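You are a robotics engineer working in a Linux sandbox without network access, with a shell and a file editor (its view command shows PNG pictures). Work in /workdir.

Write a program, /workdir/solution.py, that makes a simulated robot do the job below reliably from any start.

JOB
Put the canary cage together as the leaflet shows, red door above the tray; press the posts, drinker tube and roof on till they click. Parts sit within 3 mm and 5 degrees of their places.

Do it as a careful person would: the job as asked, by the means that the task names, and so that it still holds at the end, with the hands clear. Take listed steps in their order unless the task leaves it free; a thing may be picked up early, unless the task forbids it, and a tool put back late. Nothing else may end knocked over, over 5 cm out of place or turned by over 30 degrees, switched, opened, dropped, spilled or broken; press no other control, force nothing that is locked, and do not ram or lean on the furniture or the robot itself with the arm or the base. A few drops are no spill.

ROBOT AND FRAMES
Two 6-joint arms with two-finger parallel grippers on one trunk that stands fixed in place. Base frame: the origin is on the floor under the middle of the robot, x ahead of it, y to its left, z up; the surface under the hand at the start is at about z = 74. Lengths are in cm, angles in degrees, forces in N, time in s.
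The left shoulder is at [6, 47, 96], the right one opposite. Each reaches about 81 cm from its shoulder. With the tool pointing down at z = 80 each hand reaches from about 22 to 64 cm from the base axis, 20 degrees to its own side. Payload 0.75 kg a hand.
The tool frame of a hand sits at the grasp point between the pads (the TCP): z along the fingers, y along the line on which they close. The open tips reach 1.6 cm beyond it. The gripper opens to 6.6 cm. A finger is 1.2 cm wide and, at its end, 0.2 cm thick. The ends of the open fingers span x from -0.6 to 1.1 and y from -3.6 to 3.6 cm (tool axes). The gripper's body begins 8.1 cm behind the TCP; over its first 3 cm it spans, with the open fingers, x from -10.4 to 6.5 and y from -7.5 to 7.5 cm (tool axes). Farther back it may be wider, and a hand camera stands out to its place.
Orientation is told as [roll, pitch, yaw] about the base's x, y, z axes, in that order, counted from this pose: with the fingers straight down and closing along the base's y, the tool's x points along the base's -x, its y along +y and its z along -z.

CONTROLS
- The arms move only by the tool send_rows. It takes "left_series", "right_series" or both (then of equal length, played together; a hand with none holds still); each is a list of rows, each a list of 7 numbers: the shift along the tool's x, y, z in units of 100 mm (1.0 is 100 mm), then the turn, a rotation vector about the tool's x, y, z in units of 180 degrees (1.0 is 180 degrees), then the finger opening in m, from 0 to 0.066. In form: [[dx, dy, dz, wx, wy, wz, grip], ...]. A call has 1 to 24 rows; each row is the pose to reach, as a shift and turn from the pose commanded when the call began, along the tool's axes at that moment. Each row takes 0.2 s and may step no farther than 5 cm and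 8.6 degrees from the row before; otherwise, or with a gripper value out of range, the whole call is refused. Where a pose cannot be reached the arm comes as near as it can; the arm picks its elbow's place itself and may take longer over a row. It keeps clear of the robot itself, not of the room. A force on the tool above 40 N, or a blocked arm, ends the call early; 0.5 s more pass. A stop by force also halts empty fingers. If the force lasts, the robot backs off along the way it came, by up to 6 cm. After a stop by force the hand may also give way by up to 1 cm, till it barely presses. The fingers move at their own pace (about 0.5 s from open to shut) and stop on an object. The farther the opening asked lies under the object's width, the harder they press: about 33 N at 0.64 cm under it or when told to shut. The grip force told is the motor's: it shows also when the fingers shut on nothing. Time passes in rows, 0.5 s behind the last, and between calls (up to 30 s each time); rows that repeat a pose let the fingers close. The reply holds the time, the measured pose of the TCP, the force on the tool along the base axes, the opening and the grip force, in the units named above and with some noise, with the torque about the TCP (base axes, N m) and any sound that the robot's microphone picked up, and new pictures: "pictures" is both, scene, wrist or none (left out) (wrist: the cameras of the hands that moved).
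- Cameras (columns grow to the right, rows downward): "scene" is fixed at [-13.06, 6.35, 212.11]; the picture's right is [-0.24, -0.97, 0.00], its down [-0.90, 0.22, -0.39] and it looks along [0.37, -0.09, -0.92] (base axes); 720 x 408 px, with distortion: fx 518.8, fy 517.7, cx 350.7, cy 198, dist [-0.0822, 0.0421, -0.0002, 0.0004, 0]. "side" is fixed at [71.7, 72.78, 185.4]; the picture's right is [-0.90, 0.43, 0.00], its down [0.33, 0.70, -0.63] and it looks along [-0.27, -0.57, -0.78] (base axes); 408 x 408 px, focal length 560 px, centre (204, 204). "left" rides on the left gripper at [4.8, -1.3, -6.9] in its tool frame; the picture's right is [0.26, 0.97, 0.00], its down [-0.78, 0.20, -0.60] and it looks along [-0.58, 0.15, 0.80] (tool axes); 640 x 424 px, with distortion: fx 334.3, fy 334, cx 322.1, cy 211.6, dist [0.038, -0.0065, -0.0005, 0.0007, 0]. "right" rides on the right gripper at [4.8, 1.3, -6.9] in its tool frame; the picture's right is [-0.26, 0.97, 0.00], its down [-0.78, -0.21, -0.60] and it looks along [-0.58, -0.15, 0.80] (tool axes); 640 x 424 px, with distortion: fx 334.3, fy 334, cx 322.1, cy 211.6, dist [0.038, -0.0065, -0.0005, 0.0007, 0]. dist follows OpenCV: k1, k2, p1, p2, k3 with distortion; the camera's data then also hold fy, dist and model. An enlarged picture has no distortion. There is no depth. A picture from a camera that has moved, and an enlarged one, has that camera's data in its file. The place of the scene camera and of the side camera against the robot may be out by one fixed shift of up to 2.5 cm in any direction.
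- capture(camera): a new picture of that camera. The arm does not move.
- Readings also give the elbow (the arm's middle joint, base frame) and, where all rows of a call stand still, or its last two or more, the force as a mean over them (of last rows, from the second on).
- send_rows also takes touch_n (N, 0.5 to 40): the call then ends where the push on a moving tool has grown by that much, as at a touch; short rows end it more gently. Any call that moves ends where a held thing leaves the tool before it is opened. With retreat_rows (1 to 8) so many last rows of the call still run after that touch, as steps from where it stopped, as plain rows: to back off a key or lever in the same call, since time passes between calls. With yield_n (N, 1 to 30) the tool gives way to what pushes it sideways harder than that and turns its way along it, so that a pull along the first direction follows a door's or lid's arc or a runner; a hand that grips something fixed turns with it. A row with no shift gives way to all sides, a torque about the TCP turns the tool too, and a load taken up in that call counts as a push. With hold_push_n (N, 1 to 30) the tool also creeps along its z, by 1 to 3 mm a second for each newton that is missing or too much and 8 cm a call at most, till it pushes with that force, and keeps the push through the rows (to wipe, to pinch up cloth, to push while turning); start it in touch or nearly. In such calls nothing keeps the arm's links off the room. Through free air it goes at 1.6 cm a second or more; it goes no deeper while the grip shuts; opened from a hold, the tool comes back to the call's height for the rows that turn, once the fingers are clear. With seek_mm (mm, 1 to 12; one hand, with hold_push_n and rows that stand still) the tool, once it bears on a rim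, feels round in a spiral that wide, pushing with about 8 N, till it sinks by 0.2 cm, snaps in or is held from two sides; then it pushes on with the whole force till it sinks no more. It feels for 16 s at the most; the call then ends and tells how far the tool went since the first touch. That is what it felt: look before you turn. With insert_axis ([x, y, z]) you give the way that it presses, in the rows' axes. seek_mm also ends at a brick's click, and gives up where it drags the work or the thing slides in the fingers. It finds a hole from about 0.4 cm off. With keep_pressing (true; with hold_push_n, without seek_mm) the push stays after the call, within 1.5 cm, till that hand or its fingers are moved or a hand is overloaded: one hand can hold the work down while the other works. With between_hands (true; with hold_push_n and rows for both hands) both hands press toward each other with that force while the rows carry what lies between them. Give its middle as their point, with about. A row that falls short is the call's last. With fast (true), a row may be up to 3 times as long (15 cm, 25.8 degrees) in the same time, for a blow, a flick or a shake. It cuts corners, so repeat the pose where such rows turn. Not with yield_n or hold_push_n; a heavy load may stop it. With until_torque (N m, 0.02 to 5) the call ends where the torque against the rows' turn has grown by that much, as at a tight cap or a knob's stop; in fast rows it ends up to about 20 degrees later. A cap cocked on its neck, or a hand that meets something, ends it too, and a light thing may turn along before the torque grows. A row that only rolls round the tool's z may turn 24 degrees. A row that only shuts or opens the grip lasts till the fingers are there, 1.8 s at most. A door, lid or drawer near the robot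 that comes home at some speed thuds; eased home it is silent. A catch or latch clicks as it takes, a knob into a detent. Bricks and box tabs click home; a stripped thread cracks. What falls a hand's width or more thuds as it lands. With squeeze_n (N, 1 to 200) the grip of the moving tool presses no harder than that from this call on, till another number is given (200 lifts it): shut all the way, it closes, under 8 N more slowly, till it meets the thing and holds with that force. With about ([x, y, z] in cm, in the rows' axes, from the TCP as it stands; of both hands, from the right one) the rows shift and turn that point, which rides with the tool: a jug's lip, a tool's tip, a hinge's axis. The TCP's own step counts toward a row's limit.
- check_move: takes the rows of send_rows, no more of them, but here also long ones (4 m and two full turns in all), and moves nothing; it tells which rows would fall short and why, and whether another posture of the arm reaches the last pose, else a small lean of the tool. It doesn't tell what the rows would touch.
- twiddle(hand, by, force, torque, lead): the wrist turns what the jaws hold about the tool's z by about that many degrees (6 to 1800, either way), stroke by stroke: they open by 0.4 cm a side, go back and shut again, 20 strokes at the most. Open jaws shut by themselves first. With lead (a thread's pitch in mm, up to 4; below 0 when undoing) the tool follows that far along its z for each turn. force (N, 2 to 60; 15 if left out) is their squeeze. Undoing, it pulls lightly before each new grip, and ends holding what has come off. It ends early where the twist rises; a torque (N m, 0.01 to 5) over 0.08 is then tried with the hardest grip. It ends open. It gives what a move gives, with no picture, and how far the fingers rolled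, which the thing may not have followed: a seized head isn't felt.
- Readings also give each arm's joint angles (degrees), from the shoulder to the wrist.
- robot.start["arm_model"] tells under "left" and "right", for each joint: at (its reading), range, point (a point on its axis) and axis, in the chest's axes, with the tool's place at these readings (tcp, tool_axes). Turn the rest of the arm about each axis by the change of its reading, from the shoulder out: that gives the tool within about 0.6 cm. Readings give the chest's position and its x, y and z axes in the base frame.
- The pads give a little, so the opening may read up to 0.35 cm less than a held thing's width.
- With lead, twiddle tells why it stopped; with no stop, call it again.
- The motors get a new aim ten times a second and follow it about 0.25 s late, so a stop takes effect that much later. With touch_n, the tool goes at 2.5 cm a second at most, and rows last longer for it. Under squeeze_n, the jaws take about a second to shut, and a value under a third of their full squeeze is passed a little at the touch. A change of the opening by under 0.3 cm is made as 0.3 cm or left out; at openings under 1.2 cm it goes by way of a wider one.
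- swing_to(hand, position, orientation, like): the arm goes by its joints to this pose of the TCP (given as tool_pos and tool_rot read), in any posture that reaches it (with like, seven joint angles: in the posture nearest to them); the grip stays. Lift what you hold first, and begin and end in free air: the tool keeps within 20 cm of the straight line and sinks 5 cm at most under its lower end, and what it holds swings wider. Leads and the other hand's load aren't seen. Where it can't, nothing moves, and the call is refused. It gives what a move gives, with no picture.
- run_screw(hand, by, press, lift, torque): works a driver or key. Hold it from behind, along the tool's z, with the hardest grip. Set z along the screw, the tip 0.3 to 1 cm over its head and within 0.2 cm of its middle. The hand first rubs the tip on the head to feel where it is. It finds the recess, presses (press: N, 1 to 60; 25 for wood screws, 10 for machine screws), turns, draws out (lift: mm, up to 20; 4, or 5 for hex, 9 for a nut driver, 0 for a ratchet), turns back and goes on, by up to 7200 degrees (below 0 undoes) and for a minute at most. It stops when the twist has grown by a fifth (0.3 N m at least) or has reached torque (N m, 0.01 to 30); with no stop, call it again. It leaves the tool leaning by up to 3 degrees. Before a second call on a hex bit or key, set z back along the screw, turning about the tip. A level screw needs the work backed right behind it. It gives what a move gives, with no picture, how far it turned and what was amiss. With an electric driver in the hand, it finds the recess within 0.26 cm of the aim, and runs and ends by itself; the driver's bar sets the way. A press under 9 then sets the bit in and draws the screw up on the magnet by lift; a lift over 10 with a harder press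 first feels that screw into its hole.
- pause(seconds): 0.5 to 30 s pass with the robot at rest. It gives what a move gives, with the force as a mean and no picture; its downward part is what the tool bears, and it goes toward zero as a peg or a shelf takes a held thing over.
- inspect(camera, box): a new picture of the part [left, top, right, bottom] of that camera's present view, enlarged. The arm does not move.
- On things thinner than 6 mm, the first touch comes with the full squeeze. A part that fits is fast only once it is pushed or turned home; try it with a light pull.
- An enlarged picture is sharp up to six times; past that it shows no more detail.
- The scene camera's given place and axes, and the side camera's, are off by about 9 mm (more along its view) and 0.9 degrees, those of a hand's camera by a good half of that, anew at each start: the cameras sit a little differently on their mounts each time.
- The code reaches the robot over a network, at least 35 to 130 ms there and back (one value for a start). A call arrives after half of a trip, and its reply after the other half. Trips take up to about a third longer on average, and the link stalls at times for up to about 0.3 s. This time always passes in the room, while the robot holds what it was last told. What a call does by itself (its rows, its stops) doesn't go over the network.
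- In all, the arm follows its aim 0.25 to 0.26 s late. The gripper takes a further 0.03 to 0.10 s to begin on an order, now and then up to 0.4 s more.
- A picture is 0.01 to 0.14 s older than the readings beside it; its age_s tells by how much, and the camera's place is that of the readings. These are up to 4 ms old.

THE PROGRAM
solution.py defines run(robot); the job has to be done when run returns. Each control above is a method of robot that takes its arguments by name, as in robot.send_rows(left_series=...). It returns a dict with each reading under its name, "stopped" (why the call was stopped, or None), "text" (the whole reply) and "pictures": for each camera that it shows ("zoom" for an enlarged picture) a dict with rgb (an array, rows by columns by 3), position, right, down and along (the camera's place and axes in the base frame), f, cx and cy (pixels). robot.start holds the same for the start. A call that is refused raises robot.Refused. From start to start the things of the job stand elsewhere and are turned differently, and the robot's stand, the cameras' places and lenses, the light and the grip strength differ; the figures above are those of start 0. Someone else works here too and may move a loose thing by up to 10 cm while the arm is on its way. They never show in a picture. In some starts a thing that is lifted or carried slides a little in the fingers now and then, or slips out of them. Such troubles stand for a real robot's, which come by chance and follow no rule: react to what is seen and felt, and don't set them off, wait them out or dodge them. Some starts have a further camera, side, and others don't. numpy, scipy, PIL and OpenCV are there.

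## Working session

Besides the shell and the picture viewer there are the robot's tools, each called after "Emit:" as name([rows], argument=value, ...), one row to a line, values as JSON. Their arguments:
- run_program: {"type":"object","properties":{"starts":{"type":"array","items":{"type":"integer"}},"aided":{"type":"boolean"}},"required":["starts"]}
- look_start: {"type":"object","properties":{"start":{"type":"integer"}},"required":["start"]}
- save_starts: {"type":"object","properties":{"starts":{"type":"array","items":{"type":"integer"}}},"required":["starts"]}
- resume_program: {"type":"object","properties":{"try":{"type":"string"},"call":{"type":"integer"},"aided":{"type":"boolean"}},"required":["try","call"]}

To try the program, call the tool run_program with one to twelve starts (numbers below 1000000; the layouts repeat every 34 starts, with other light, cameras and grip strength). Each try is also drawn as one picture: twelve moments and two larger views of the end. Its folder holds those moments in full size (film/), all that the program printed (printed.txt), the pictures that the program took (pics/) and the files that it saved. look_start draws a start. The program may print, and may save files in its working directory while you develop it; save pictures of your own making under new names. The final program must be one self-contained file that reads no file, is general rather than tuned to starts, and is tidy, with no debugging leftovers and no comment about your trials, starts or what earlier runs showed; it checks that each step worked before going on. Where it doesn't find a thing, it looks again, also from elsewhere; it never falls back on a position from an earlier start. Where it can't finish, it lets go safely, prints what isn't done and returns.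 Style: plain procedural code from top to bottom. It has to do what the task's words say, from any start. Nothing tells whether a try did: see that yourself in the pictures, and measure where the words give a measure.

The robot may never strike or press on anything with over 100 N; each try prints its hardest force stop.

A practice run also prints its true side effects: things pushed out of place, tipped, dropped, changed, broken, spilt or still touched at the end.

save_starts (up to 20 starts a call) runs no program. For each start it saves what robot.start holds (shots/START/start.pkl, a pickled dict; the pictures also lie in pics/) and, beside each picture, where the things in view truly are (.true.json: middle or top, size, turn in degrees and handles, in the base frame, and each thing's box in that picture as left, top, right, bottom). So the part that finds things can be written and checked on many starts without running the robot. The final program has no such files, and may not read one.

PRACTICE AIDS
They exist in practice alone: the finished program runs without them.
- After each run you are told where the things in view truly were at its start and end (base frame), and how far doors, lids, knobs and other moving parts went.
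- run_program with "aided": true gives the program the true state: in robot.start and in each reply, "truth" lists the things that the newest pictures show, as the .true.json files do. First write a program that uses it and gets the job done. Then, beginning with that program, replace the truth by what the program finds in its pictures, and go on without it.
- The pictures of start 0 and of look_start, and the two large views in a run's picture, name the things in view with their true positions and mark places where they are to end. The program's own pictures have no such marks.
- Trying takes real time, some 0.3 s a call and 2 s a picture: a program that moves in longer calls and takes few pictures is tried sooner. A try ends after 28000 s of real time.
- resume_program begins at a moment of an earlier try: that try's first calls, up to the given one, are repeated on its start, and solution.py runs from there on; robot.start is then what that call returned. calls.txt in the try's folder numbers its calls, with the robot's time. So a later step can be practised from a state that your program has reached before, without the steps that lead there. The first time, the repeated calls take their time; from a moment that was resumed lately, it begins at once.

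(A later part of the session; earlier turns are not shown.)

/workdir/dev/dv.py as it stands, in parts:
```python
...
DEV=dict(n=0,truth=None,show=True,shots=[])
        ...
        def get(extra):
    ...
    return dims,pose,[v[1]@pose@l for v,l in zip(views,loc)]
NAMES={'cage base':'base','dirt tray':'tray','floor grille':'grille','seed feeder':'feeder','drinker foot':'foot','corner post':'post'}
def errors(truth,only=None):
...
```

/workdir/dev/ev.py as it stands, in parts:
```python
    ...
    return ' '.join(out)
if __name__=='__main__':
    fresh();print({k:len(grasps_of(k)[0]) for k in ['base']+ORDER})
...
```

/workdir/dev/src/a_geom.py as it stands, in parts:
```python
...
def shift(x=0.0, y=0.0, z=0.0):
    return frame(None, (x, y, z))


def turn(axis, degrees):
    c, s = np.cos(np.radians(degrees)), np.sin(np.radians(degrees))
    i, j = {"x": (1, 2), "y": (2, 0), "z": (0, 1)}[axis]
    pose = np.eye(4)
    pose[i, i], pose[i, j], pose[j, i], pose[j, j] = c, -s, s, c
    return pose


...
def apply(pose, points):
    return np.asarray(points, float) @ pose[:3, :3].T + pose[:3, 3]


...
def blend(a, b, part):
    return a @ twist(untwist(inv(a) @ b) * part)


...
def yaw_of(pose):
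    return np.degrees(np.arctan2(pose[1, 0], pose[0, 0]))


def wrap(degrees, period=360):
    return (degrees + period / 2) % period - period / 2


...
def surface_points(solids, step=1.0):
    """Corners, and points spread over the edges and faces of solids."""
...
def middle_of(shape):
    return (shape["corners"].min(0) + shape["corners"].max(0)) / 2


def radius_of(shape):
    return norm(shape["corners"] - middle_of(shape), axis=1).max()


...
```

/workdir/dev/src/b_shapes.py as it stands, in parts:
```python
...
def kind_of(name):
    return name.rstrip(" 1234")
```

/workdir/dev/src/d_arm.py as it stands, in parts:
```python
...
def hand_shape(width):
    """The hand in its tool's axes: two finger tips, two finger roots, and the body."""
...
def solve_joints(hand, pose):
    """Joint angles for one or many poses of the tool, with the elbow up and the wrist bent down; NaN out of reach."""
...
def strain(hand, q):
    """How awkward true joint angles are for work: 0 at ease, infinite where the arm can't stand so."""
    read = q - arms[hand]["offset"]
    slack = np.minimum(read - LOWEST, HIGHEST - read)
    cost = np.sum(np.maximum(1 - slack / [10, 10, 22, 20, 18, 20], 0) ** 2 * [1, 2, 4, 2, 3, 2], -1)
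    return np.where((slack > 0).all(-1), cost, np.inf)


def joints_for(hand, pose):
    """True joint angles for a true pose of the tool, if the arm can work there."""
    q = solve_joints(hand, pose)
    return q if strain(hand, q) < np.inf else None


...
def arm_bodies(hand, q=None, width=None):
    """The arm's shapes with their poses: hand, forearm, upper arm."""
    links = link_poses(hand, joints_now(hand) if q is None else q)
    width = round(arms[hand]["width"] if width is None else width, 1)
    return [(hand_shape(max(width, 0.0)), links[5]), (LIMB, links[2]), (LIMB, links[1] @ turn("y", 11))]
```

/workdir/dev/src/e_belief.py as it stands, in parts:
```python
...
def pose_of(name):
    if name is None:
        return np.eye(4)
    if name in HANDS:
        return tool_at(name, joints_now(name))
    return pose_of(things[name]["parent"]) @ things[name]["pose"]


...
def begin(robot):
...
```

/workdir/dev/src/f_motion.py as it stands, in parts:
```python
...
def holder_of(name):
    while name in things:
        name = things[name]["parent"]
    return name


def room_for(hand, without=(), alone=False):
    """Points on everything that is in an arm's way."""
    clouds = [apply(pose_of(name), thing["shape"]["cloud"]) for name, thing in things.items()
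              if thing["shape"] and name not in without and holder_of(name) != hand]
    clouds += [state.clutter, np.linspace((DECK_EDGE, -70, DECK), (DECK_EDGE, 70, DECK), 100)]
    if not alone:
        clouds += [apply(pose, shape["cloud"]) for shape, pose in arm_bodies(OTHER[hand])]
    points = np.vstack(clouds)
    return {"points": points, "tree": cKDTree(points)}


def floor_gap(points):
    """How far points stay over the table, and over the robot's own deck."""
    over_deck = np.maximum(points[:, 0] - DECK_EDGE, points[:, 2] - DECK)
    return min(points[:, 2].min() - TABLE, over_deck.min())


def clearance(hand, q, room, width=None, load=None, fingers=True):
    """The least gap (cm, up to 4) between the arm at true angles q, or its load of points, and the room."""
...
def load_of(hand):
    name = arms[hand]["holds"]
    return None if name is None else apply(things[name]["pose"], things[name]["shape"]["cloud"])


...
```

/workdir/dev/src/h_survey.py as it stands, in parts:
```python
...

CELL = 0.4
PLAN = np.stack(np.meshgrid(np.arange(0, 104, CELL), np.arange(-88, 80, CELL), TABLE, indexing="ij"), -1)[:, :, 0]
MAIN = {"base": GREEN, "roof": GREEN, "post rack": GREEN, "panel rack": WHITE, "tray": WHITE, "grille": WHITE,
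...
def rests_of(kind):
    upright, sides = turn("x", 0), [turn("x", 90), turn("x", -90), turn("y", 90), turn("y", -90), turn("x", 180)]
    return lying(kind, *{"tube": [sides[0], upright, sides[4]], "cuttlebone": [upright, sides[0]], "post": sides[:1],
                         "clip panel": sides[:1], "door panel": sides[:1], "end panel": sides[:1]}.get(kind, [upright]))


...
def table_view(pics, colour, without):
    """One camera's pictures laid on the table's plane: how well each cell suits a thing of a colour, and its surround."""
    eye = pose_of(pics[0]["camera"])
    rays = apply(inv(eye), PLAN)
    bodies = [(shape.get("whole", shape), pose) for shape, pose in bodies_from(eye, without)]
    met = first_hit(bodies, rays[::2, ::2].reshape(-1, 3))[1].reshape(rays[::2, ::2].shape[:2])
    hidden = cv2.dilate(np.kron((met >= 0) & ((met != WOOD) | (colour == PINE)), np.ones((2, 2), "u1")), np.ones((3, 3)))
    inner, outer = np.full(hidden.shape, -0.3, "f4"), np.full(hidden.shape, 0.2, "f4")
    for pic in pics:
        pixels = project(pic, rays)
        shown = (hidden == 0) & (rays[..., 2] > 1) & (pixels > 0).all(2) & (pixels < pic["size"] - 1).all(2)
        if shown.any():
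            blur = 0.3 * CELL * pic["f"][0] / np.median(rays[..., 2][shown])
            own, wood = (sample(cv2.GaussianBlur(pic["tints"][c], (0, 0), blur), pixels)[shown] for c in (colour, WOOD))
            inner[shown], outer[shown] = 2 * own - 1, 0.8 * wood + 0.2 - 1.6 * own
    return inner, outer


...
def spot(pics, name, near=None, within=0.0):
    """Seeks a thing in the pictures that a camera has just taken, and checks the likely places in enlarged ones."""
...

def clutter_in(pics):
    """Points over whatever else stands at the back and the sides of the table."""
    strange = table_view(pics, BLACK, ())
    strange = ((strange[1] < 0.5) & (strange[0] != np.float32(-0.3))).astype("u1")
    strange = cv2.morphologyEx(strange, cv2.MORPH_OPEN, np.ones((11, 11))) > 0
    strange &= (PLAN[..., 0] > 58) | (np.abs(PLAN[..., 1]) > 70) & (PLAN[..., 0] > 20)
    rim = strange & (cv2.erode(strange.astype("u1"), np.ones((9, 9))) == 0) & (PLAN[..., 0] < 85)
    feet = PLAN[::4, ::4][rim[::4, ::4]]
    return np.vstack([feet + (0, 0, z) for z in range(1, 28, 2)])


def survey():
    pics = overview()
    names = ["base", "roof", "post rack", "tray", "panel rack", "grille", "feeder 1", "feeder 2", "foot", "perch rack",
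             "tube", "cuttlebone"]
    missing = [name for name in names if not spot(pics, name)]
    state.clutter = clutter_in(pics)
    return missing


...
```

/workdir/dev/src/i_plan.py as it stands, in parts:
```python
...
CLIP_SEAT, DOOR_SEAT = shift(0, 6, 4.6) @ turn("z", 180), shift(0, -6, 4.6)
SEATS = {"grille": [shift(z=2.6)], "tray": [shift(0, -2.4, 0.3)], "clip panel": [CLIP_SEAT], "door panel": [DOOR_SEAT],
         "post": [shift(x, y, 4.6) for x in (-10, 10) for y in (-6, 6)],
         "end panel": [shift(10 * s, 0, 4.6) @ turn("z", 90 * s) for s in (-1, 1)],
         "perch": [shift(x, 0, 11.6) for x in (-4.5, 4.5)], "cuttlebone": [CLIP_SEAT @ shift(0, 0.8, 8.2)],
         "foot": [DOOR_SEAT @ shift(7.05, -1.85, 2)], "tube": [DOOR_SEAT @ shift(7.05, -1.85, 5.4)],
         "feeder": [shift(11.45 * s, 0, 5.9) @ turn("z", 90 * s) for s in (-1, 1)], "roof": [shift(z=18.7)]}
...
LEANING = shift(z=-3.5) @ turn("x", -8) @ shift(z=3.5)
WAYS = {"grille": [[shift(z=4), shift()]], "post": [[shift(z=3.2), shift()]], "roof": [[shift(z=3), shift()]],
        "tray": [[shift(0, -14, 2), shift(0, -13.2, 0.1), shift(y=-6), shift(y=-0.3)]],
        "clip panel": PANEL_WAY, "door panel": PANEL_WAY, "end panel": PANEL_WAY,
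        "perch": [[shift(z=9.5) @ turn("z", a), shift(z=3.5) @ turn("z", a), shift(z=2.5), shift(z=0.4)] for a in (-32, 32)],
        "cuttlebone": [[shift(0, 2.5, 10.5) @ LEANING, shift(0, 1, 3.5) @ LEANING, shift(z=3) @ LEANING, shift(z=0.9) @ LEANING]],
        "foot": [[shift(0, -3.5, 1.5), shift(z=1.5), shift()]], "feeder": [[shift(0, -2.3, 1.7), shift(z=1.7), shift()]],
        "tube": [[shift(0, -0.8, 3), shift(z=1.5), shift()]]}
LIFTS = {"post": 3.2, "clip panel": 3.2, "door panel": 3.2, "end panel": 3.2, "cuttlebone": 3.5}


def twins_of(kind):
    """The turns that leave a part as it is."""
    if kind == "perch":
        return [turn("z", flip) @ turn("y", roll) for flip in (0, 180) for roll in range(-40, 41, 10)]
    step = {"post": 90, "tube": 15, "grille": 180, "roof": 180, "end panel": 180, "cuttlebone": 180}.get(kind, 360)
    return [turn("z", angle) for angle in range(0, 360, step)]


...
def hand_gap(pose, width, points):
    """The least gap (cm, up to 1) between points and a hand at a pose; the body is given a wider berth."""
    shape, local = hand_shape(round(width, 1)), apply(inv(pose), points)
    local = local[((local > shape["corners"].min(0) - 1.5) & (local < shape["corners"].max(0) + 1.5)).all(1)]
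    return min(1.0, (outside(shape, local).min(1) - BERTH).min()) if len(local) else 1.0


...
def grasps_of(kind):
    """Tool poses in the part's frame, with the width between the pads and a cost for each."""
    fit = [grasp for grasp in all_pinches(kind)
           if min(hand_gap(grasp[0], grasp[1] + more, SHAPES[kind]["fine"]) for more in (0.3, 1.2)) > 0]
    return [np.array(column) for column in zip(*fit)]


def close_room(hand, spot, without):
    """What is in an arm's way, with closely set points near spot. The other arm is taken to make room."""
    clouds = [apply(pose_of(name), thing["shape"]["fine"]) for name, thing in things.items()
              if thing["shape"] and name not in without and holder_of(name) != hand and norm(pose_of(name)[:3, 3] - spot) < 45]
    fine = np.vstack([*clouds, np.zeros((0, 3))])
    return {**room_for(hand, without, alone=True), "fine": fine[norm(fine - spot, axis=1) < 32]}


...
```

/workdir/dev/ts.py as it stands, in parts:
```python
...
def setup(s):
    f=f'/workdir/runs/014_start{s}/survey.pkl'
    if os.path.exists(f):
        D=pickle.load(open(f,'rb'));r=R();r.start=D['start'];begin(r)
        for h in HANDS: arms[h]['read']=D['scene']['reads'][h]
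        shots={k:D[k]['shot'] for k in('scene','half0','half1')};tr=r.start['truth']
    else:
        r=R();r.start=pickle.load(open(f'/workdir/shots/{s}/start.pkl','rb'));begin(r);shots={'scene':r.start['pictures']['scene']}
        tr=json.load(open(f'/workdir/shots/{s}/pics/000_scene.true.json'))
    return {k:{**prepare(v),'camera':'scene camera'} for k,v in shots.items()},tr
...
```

```bash
cd /workdir/dev; python - <<'E'
p='src/i_plan.py';s=open(p).read()
a=s.index('def close_room')
s=s[:a]+'''def family_of(name):
    """A thing, and all that sits on it."""
    return [name] + [kin for other, thing in things.items() if thing["parent"] == name for kin in family_of(other)]


def close_room(hand, spot, name):
    """What is in the way of an arm that moves a part, with closely set points near spot. The other arm will make room."""
    without = family_of(name)
    clouds = [apply(pose_of(other), thing["shape"]["fine"]) for other, thing in things.items()
              if thing["shape"] and other not in without and norm(pose_of(other)[:3, 3] - spot) < 45]
    fine = np.vstack([*clouds, state.clutter])
    return {**room_for(hand, without, alone=True), "fine": fine[norm(fine - spot, axis=1) < 34], "known": {}}


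def way_cost(hand, poses, width, room):
    """What it costs in closeness to things that the arm stands at these poses of its tool; infinite where it can't."""
    least = 1.0
    for pose in poses:
        key = round(width, 1), np.round(pose * 50).astype(int).tobytes()
        if key not in room["known"]:
            tips = apply(pose, hand_shape(round(width, 1))["corners"][:16])
            free = min(floor_gap(tips), hand_gap(pose, width, room["fine"]))
            q = joints_for(hand, pose) if free > TIGHT else None
            room["known"][key] = -1 if q is None else min(free, clearance(hand, q, room, width, fingers=False) - 0.7)
        least = min(least, room["known"][key])
        if least <= TIGHT:
            return np.inf
    return 4 * max(0.6 - least, 0)


def way_strain(hand, poses):
    """The worst strain along poses of the tool (the last axis but two runs along the way)."""
    q = solve_joints(hand, poses)
    jump = np.abs(np.diff(q, axis=-2)).max((-1, -2))
    return np.where(jump < 70, strain(hand, q).max(-1), np.inf)


def way_off(hand, tool, width, room):
    """The best place for an open hand to come from to a grasp, or go to after it, with its cost."""
    offs = [tool @ shift(z=-4.5), shift(z=3.5) @ tool @ shift(z=-1.5), shift(z=5) @ tool]
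    costs = []
    for off in offs:
        costs.append(0.7 * len(costs) + way_cost(hand, [blend(tool, off, 0.5), off], width, room)
                     + 0.3 * way_strain(hand, np.array([tool, off])))
        if costs[-1] < 1:
            break
    return min(costs), offs[int(np.argmin(costs))]


def lift_of(name, pose):
    """Where a part goes first when it is taken up: straight up, and out from under the deck."""
    kind = kind_of(name)
    under = DECK_EDGE + 1.5 - apply(pose, SHAPES[kind]["corners"])[:, 0].min()
    if ("panel" in kind or kind == "post") and pose[2, 2] > 0.9:
        return pose @ shift(z=3.2)
    return shift(max(under, 0), 0, 2 if under > 0 else 3.5 if kind == "cuttlebone" else 2.5) @ pose


def stop_cost(hand, name, pose, grasp, width, room):
    """What it costs to take a part up, or put it down, at a pose."""
    cost = way_cost(hand, [pose @ grasp], width + 1.2, room)
    cost += cost < np.inf and way_cost(hand, [lift_of(name, pose) @ grasp], width, room)
    return cost + (cost < np.inf and way_off(hand, pose @ grasp, width + 1.2, room)[0])


def route_cost(hand, route, grasp, width, room):
    cost = way_cost(hand, [route[-1] @ grasp], width + 0.7, room)
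    cost += cost < np.inf and way_cost(hand, route[:-1] @ grasp, width, room)
    return cost + (cost < np.inf and way_off(hand, route[-1] @ grasp, width + 0.7, room)[0])


def holds_on(hand, name):
    """The grasps that a hand has or can get on a part where it is, each as (cost, pose in the part's frame, width)."""
    parent, pose = things[name]["parent"], pose_of(name)
    if parent in HANDS:
        return [(0.0, inv(things[name]["pose"]), arms[hand]["span"])] if parent == hand else []
    poses, widths, costs = grasps_of(kind_of(name))
    costs = costs + way_strain(hand, np.stack([pose @ poses, lift_of(name, pose) @ poses], 1))
    room = close_room(hand, pose[:3, 3], name)
    holds = [(costs[k] + stop_cost(hand, name, pose, poses[k], widths[k], room), poses[k], widths[k])
             for k in np.nonzero(costs < np.inf)[0]]
    return sorted([hold for hold in holds if hold[0] < np.inf], key=lambda hold: hold[0])


def routes_to(kind, seat):
    """For each way to a seat and each twin of the part, the part's poses along it."""
    return np.array([[seat @ step @ twin for step in way] for way in WAYS[kind] for twin in twins_of(kind)])


def seatings(hand, name, routes, holds, count=1):
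    """The best pairs of a hold and a route (in the room's frame), each as (cost, hold, number of the route)."""
    if not holds:
        return []
    table = way_strain(hand, routes[:, None] @ np.array([hold[1] for hold in holds])[:, None]) + [hold[0] for hold in holds]
    room, found = close_room(hand, routes[0, -1, :3, 3], name), {}
    for r, k in zip(*np.unravel_index(np.argsort(table, axis=None), table.shape)):
        bound = sorted(option[0] for option in found.values())[count - 1] if len(found) >= count else np.inf
        if table[r, k] >= bound:
            break
        cost = table[r, k] + route_cost(hand, routes[r], *holds[k][1:], room)
        if cost < found.get(k, [np.inf])[0]:
            found[k] = cost, holds[k], r
    return sorted(found.values(), key=lambda option: option[0])[:count]


def bare_spots(name, keep_free):
    """Points on the table that are clear of all things but this one, and of some more points."""
    spots = PLAN[55:126:10, 80:330:10].reshape(-1, 3)
    near = room_for(None, family_of(name), alone=True)["tree"].query(spots)[0]
    near = np.minimum(near, cKDTree(keep_free).query(spots)[0] - 4)
    size = radius_of(SHAPES[kind_of(name)])
    return spots[(near > size + 2.5) & (state.table[55:126:10, 80:330:10].ravel() > 0.7 * size + 2)]


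def stops_for(name, keep_free):
    """Poses in which a part can wait for a new grasp: on the table, or in the air between the hands."""
    kind, now = kind_of(name), pose_of(name)
    if "panel" in kind or kind in ("post", "perch"):
        leans = [turn("x", a) for a in (-30, 0, 30)] + [turn("y", a) for a in (-45, 45)] + [turn("x", 90), turn("y", 90)]
        spots, poses = [(x, y, z) for x in (28, 38) for y in (-10, 0, 10) for z in (102, 108)], leans
        poses = [pose @ shift(*-middle_of(SHAPES[kind])) for pose in poses]
    else:
        spots = bare_spots(name, keep_free)
        poses = sorted([rests_of(kind)[0] @ twin for twin in twins_of(kind)], key=lambda pose: -pose[2, :3] @ now[2, :3])[:1]
    return np.array([shift(*spot) @ turn("z", yaw) @ pose for spot in spots for yaw in range(0, 360, 20) for pose in poses]).reshape(-1, 4, 4)


@lru_cache(maxsize=4096)
def hands_apart(between, first, second):
    """Whether two hands keep apart at a pose against each other (as bytes) and these openings."""
    pose = np.frombuffer(between).reshape(4, 4)
    return hand_gap(pose, second, surface_points(hand_shape(first)["solids"], 0.8)) > 0.8


def pass_cost(stop, giver, old, taker, new, name, rooms):
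    """What it costs to pass a part from one grasp to another at a stop."""
    if stop[2, 3] < TABLE + 10:
        for hand in (giver, taker):
            key = hand, *stop[:2, 3].round(-1)
            rooms[key] = rooms.get(key) or close_room(hand, np.r_[key[1:], TABLE], name)
        cost = stop_cost(giver, name, stop, *old[1:], rooms[(giver, *stop[:2, 3].round(-1))])
        return cost + (cost < np.inf and stop_cost(taker, name, stop, *new[1:], rooms[(taker, *stop[:2, 3].round(-1))]))
    between = (inv(old[1]) @ new[1]).round(3).tobytes()
    if not hands_apart(between, round(old[2] + 1.2, 1), round(new[2] + 1.2, 1)):
        return np.inf
    poses = {giver: stop @ old[1], taker: stop @ new[1]}
    q = {hand: solve_joints(hand, pose @ shift(z=-4.5 * (hand == taker))) for hand, pose in poses.items()}
    for hand in HANDS:
        rooms[hand] = rooms.get(hand) or room_for(hand, [name], alone=True)
        limbs = np.vstack([apply(pose, shape["cloud"]) for shape, pose in arm_bodies(OTHER[hand], q[OTHER[hand]])[1:]])
        room = {**rooms[hand], "points": np.vstack([rooms[hand]["points"], limbs])}
        if not clearance(hand, q[hand], room, load=apply(inv(old[1]), SHAPES[kind_of(name)]["cloud"]) if hand == giver else None) > 2.5:
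            return np.inf
    return 0.0


def plan_relay(name, holds, wanted, keep_free):
    """The best stop between one of the holds that the hands can get and one of those that are wanted."""
    stops, rooms, options = stops_for(name, keep_free), {}, []
    aloft = len(stops) and stops[0, 2, 3] > TABLE + 10

    def table(hand, some):
        grasps = np.array([hold[1] for hold in some])
        tools = stops[:, None] @ grasps
        lowest = np.array([apply(stops[0] @ g, hand_shape(round(w + 1.2, 1))["corners"])[:, 2].min() for _, g, w in some])
        after = tools @ shift(z=-4.5) if aloft else shift(z=3) @ tools
        return way_strain(hand, np.stack([tools, after], 2)) + [hold[0] for hold in some] + np.where(lowest > TABLE + TIGHT, 0, np.inf)

    tables = [{hand: table(hand, some[hand][:24]) for hand in HANDS if some[hand] and len(stops)} for some in (holds, wanted)]
    for giver, taker in itertools.product(*tables):
        if not aloft or giver != taker:
            a, b = tables[0][giver], tables[1][taker]
            total = a[:, :, None] + b[:, None]
            if aloft:
                total += [[0 if hands_apart((inv(old[1]) @ new[1]).round(3).tobytes(), round(old[2] + 1.2, 1), round(new[2] + 1.2, 1))
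                           else np.inf for new in wanted[taker][:24]] for old in holds[giver][:24]]
            for s in np.argsort(total.min((1, 2)))[:150]:
                for flat in np.argsort(total[s], axis=None)[:3]:
                    i, j = np.unravel_index(flat, total.shape[1:])
                    options.append((total[s, i, j], s, giver, i, taker, j))
    best = [np.inf]
    for cost, s, giver, i, taker, j in sorted(options):
        if cost >= best[0] - 0.3:
            break
        cost += pass_cost(stops[s], giver, holds[giver][i], taker, wanted[taker][j], name, rooms)
        if cost < best[0]:
            best = cost, stops[s], giver, holds[giver][i], taker, wanted[taker][j]
    return best


def plan_for(name, routes, keep_free, holds=None, direct=9.0):
    """How a part gets along one of the routes: {"cost", "hand", "hold", "route"}, or by way of a stop for a new grasp."""
    holds = holds or {hand: holds_on(hand, name) for hand in HANDS}
    plans = [{"cost": cost, "hand": hand, "hold": hold, "route": r}
             for hand in HANDS for cost, hold, r in seatings(hand, name, routes, holds[hand])]
    if all(plan["cost"] > direct for plan in plans):
        every = [(cost, grasp, width) for grasp, width, cost in zip(*grasps_of(kind_of(name)))]
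        wanted = {hand: [(cost, *hold[1:]) for cost, hold, _ in seatings(hand, name, routes, every, 24)] for hand in HANDS}
        relay = plan_relay(name, holds, wanted, keep_free)
        if relay[0] < np.inf:
            plans.append({**dict(zip(("cost", "stop", "hand", "hold", "taker", "new hold"), relay)), "cost": relay[0] + 2})
    return min(plans, key=lambda plan: plan["cost"], default={"cost": np.inf})
'''
s=s.replace('''LIFTS = {"post": 3.2, "clip panel": 3.2, "door panel": 3.2, "end panel": 3.2, "cuttlebone": 3.5}
''','''TIGHT = 0.12
''')
s=s.replace('''WAYS = {"grille"''','''WAYS = {"base": [[shift(z=2.5), shift()]], "grille"''')
open(p,'w').write(s)
p='src/f_motion.py';s=open(p).read()
s=s.replace('''if thing["shape"] and name not in without and holder_of(name) != hand]''','''if thing["shape"] and name not in without and (hand is None or holder_of(name) != hand)]''')
s=s.replace('''    name = arms[hand]["holds"]
    return None if name is None else apply(things[name]["pose"], things[name]["shape"]["cloud"])''','''    """Points, in the tool's axes, on all that a hand carries."""
    clouds = [apply(inv(pose_of(hand)) @ pose_of(name), thing["shape"]["cloud"]) for name, thing in things.items()
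              if thing["shape"] and holder_of(name) == hand]
    return np.vstack(clouds) if clouds else None''')
open(p,'w').write(s)
p='src/h_survey.py';s=open(p).read()
a=s.index('def clutter_in');b=s.index('def survey')
s=s[:a]+'''def map_table(pics):
    """Notes how far each cell lies inside the table's edge, and points over whatever else stands at its back and sides."""
    inner, outer = table_view(pics, BLACK, ())
    top = cv2.morphologyEx((outer > 0.7).astype("u1"), cv2.MORPH_OPEN, np.ones((7, 7)))
    _, labels, sizes, _ = cv2.connectedComponentsWithStats(top)
    cells = np.argwhere((labels > 0) & (sizes[labels, 4] > 0.3 * sizes[1:, 4].max()))
    top = cv2.fillConvexPoly(np.zeros_like(top), cv2.convexHull(cells[:, ::-1].astype("i4")), 1)
    state.table = cv2.distanceTransform(top, cv2.DIST_L2, 5) * CELL
    strange = cv2.morphologyEx(((outer < 0.5) & (inner != UNSEEN)).astype("u1"), cv2.MORPH_OPEN, np.ones((11, 11)))
    strange &= (PLAN[..., 0] > 58) | (np.abs(PLAN[..., 1]) > 70) & (PLAN[..., 0] > 20)
    rim = (strange > cv2.erode(strange, np.ones((9, 9)))) & (PLAN[..., 0] < 85)
    state.clutter = np.vstack([PLAN[::4, ::4][rim[::4, ::4]] + (0, 0, z) for z in range(1, 28, 2)])


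'''+s[b:]
s=s.replace('np.full(hidden.shape, -0.3, "f4")','np.full(hidden.shape, UNSEEN, "f4")').replace("CELL = 0.4\n","CELL, UNSEEN = 0.4, -0.25\n").replace("    state.clutter = clutter_in(pics)","    map_table(pics)")
open(p,'w').write(s)
E
cat > src/k_steps.py <<'E'


# ---------------------------------------------------------------- where the cage is built

SMALL = ("cuttlebone", "foot", "tube", "feeder 1", "feeder 2")
FLOOR_PLAN = surface_points([box((-11.4, 11.4), (-7.4, 7.4), (0, 1), GREEN)], 1.5)
TRAY_LANE = surface_points([box((-9, 9), (-24.5, -7.4), (0, 1), GREEN)], 1.5)


def loose(names):
    return [name for name in names if name in things and things[name]["shape"] and things[name]["parent"] is None]


def distance_to(name, points):
    """How near a thing, with all that is on it, comes to points on the table (seen from above)."""
    cloud = np.vstack([apply(pose_of(kin), things[kin]["shape"]["cloud"]) for kin in family_of(name) if things[kin]["shape"]])
    return cKDTree(cloud[:, :2]).query(points[:, :2])[0].min()


def on_table(points):
    cells = np.round((points[:, :2] - PLAN[0, 0, :2]) / CELL).astype(int)
    return state.table[cells[:, 0], cells[:, 1]].min() > 0.5


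def site_for_cage():
    """The pose, door towards the robot, at which both arms reach best and least has to be moved out of the way."""
    options = []
    for x, y, yaw in itertools.product(range(32, 43, 2), range(-6, 7, 2), (-100, -90, -80)):
        pose = shift(x, y, TABLE) @ turn("z", yaw)
        floor = apply(pose, FLOOR_PLAN)
        cost = ((x - 35) / 3.5) ** 2 + ((y + 1) / 4) ** 2 + ((yaw + 90) / 15) ** 2 + 100 * (not on_table(floor))
        cost += sum(3 * max(wide - distance_to(name, floor), 0) ** 2
                    for name, wide in (("roof", 2.5), ("perch rack", 2.5), ("panel rack", 2.5), ("post rack", 3)))
        cost += sum((2.5 if name == "cuttlebone" else 0.7) * (distance_to(name, floor) < 7) for name in loose(SMALL))
        options.append((cost, len(options), pose))
    return min(options)[2]


def sites_for_tray():
    """Poses of the base, the best first, at which the grille can be laid in and the tray slid in."""
    now = pose_of("base")
    holds = {(name, hand): holds_on(hand, name) for name in loose(("tray", "grille")) for hand in HANDS}
    options = []
    grid = itertools.product(range(30, 49, 3), range(-18, 13, 3), range(120, 271, 15))
    for pose in [now] + [shift(x, y, TABLE) @ turn("z", yaw) for x, y, yaw in grid]:
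        cost = 0 if pose is now else 2 + gap(now, pose)[0] / 20 + gap(now, pose)[1] / 200 + abs(wrap(yaw_of(pose) + 90)) / 200
        floor, lane = apply(pose, FLOOR_PLAN), apply(pose, TRAY_LANE)
        if pose is not now and not on_table(floor) or lane[:, 0].min() < DECK_EDGE - 2:
            continue
        for name in loose(("tray", "grille")):
            routes = routes_to(name, pose @ SEATS[name][0])
            costs = [(way_strain(hand, routes[:, None] @ np.array([hold[1] for hold in some])[:, None]) + [hold[0] for hold in some]).min()
                     for hand in HANDS if (some := holds[name, hand][:12])]
            cost += min(costs + [9.0 if name == "grille" else 14.0])
        options.append((cost, len(options), pose))
    rated = []
    for cost, k, pose in sorted(options)[:260]:
        floor, lane = apply(pose, FLOOR_PLAN), apply(pose, TRAY_LANE)
        both = np.vstack([floor, lane])
        if all(distance_to(name, lane if pose is now else both) > 1.5 for name in ("roof", "perch rack", "panel rack", "post rack")) \
                and (pose is now or all(distance_to(name, floor) > 1.5 for name in loose(("tray", "grille")))):
            rated.append((cost + sum(2.5 * (distance_to(name, both) < 3) for name in loose(("cuttlebone",))), k, pose))
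    return [pose for _, _, pose in sorted(rated)]
E
cat > dry.py <<'E'
"kinematic dry run of the planner"
from dv import *
import dv
class R: pass
def load(s):
    r=R();r.start=pickle.load(open(f'/workdir/shots/{s}/start.pkl','rb'));begin(r);DEV['show']=False
    tr=json.load(open(f'/workdir/shots/{s}/pics/000_scene.true.json'));tr=tr if isinstance(tr,list) else tr['things']
    for cam in('side','left','right'):
        f=f'/workdir/shots/{s}/pics/000_{cam}.true.json'
        if os.path.exists(f):
            t2=json.load(open(f));t2=t2 if isinstance(t2,list) else t2['things']
            tr+=[t for t in t2 if not any(t['name']==u['name'] and norm(np.subtract(t['centre'],u['centre']))<.5 for u in tr)]
    return r,tr
if __name__=='__main__':
    for s in range(34):
        r,tr=load(s);n=[t['name'] for t in tr];print(s,len(n),{k:n.count(k) for k in n if k not in('cage base','dirt tray','floor grille','door panel','clip panel','end panel','perch','cuttlebone','drinker foot')})
E
python dry.py | awk '{$1="";print}' | sort | uniq -c
```

```text
     34  16 {'seed feeder': 2, 'corner post': 3}
```

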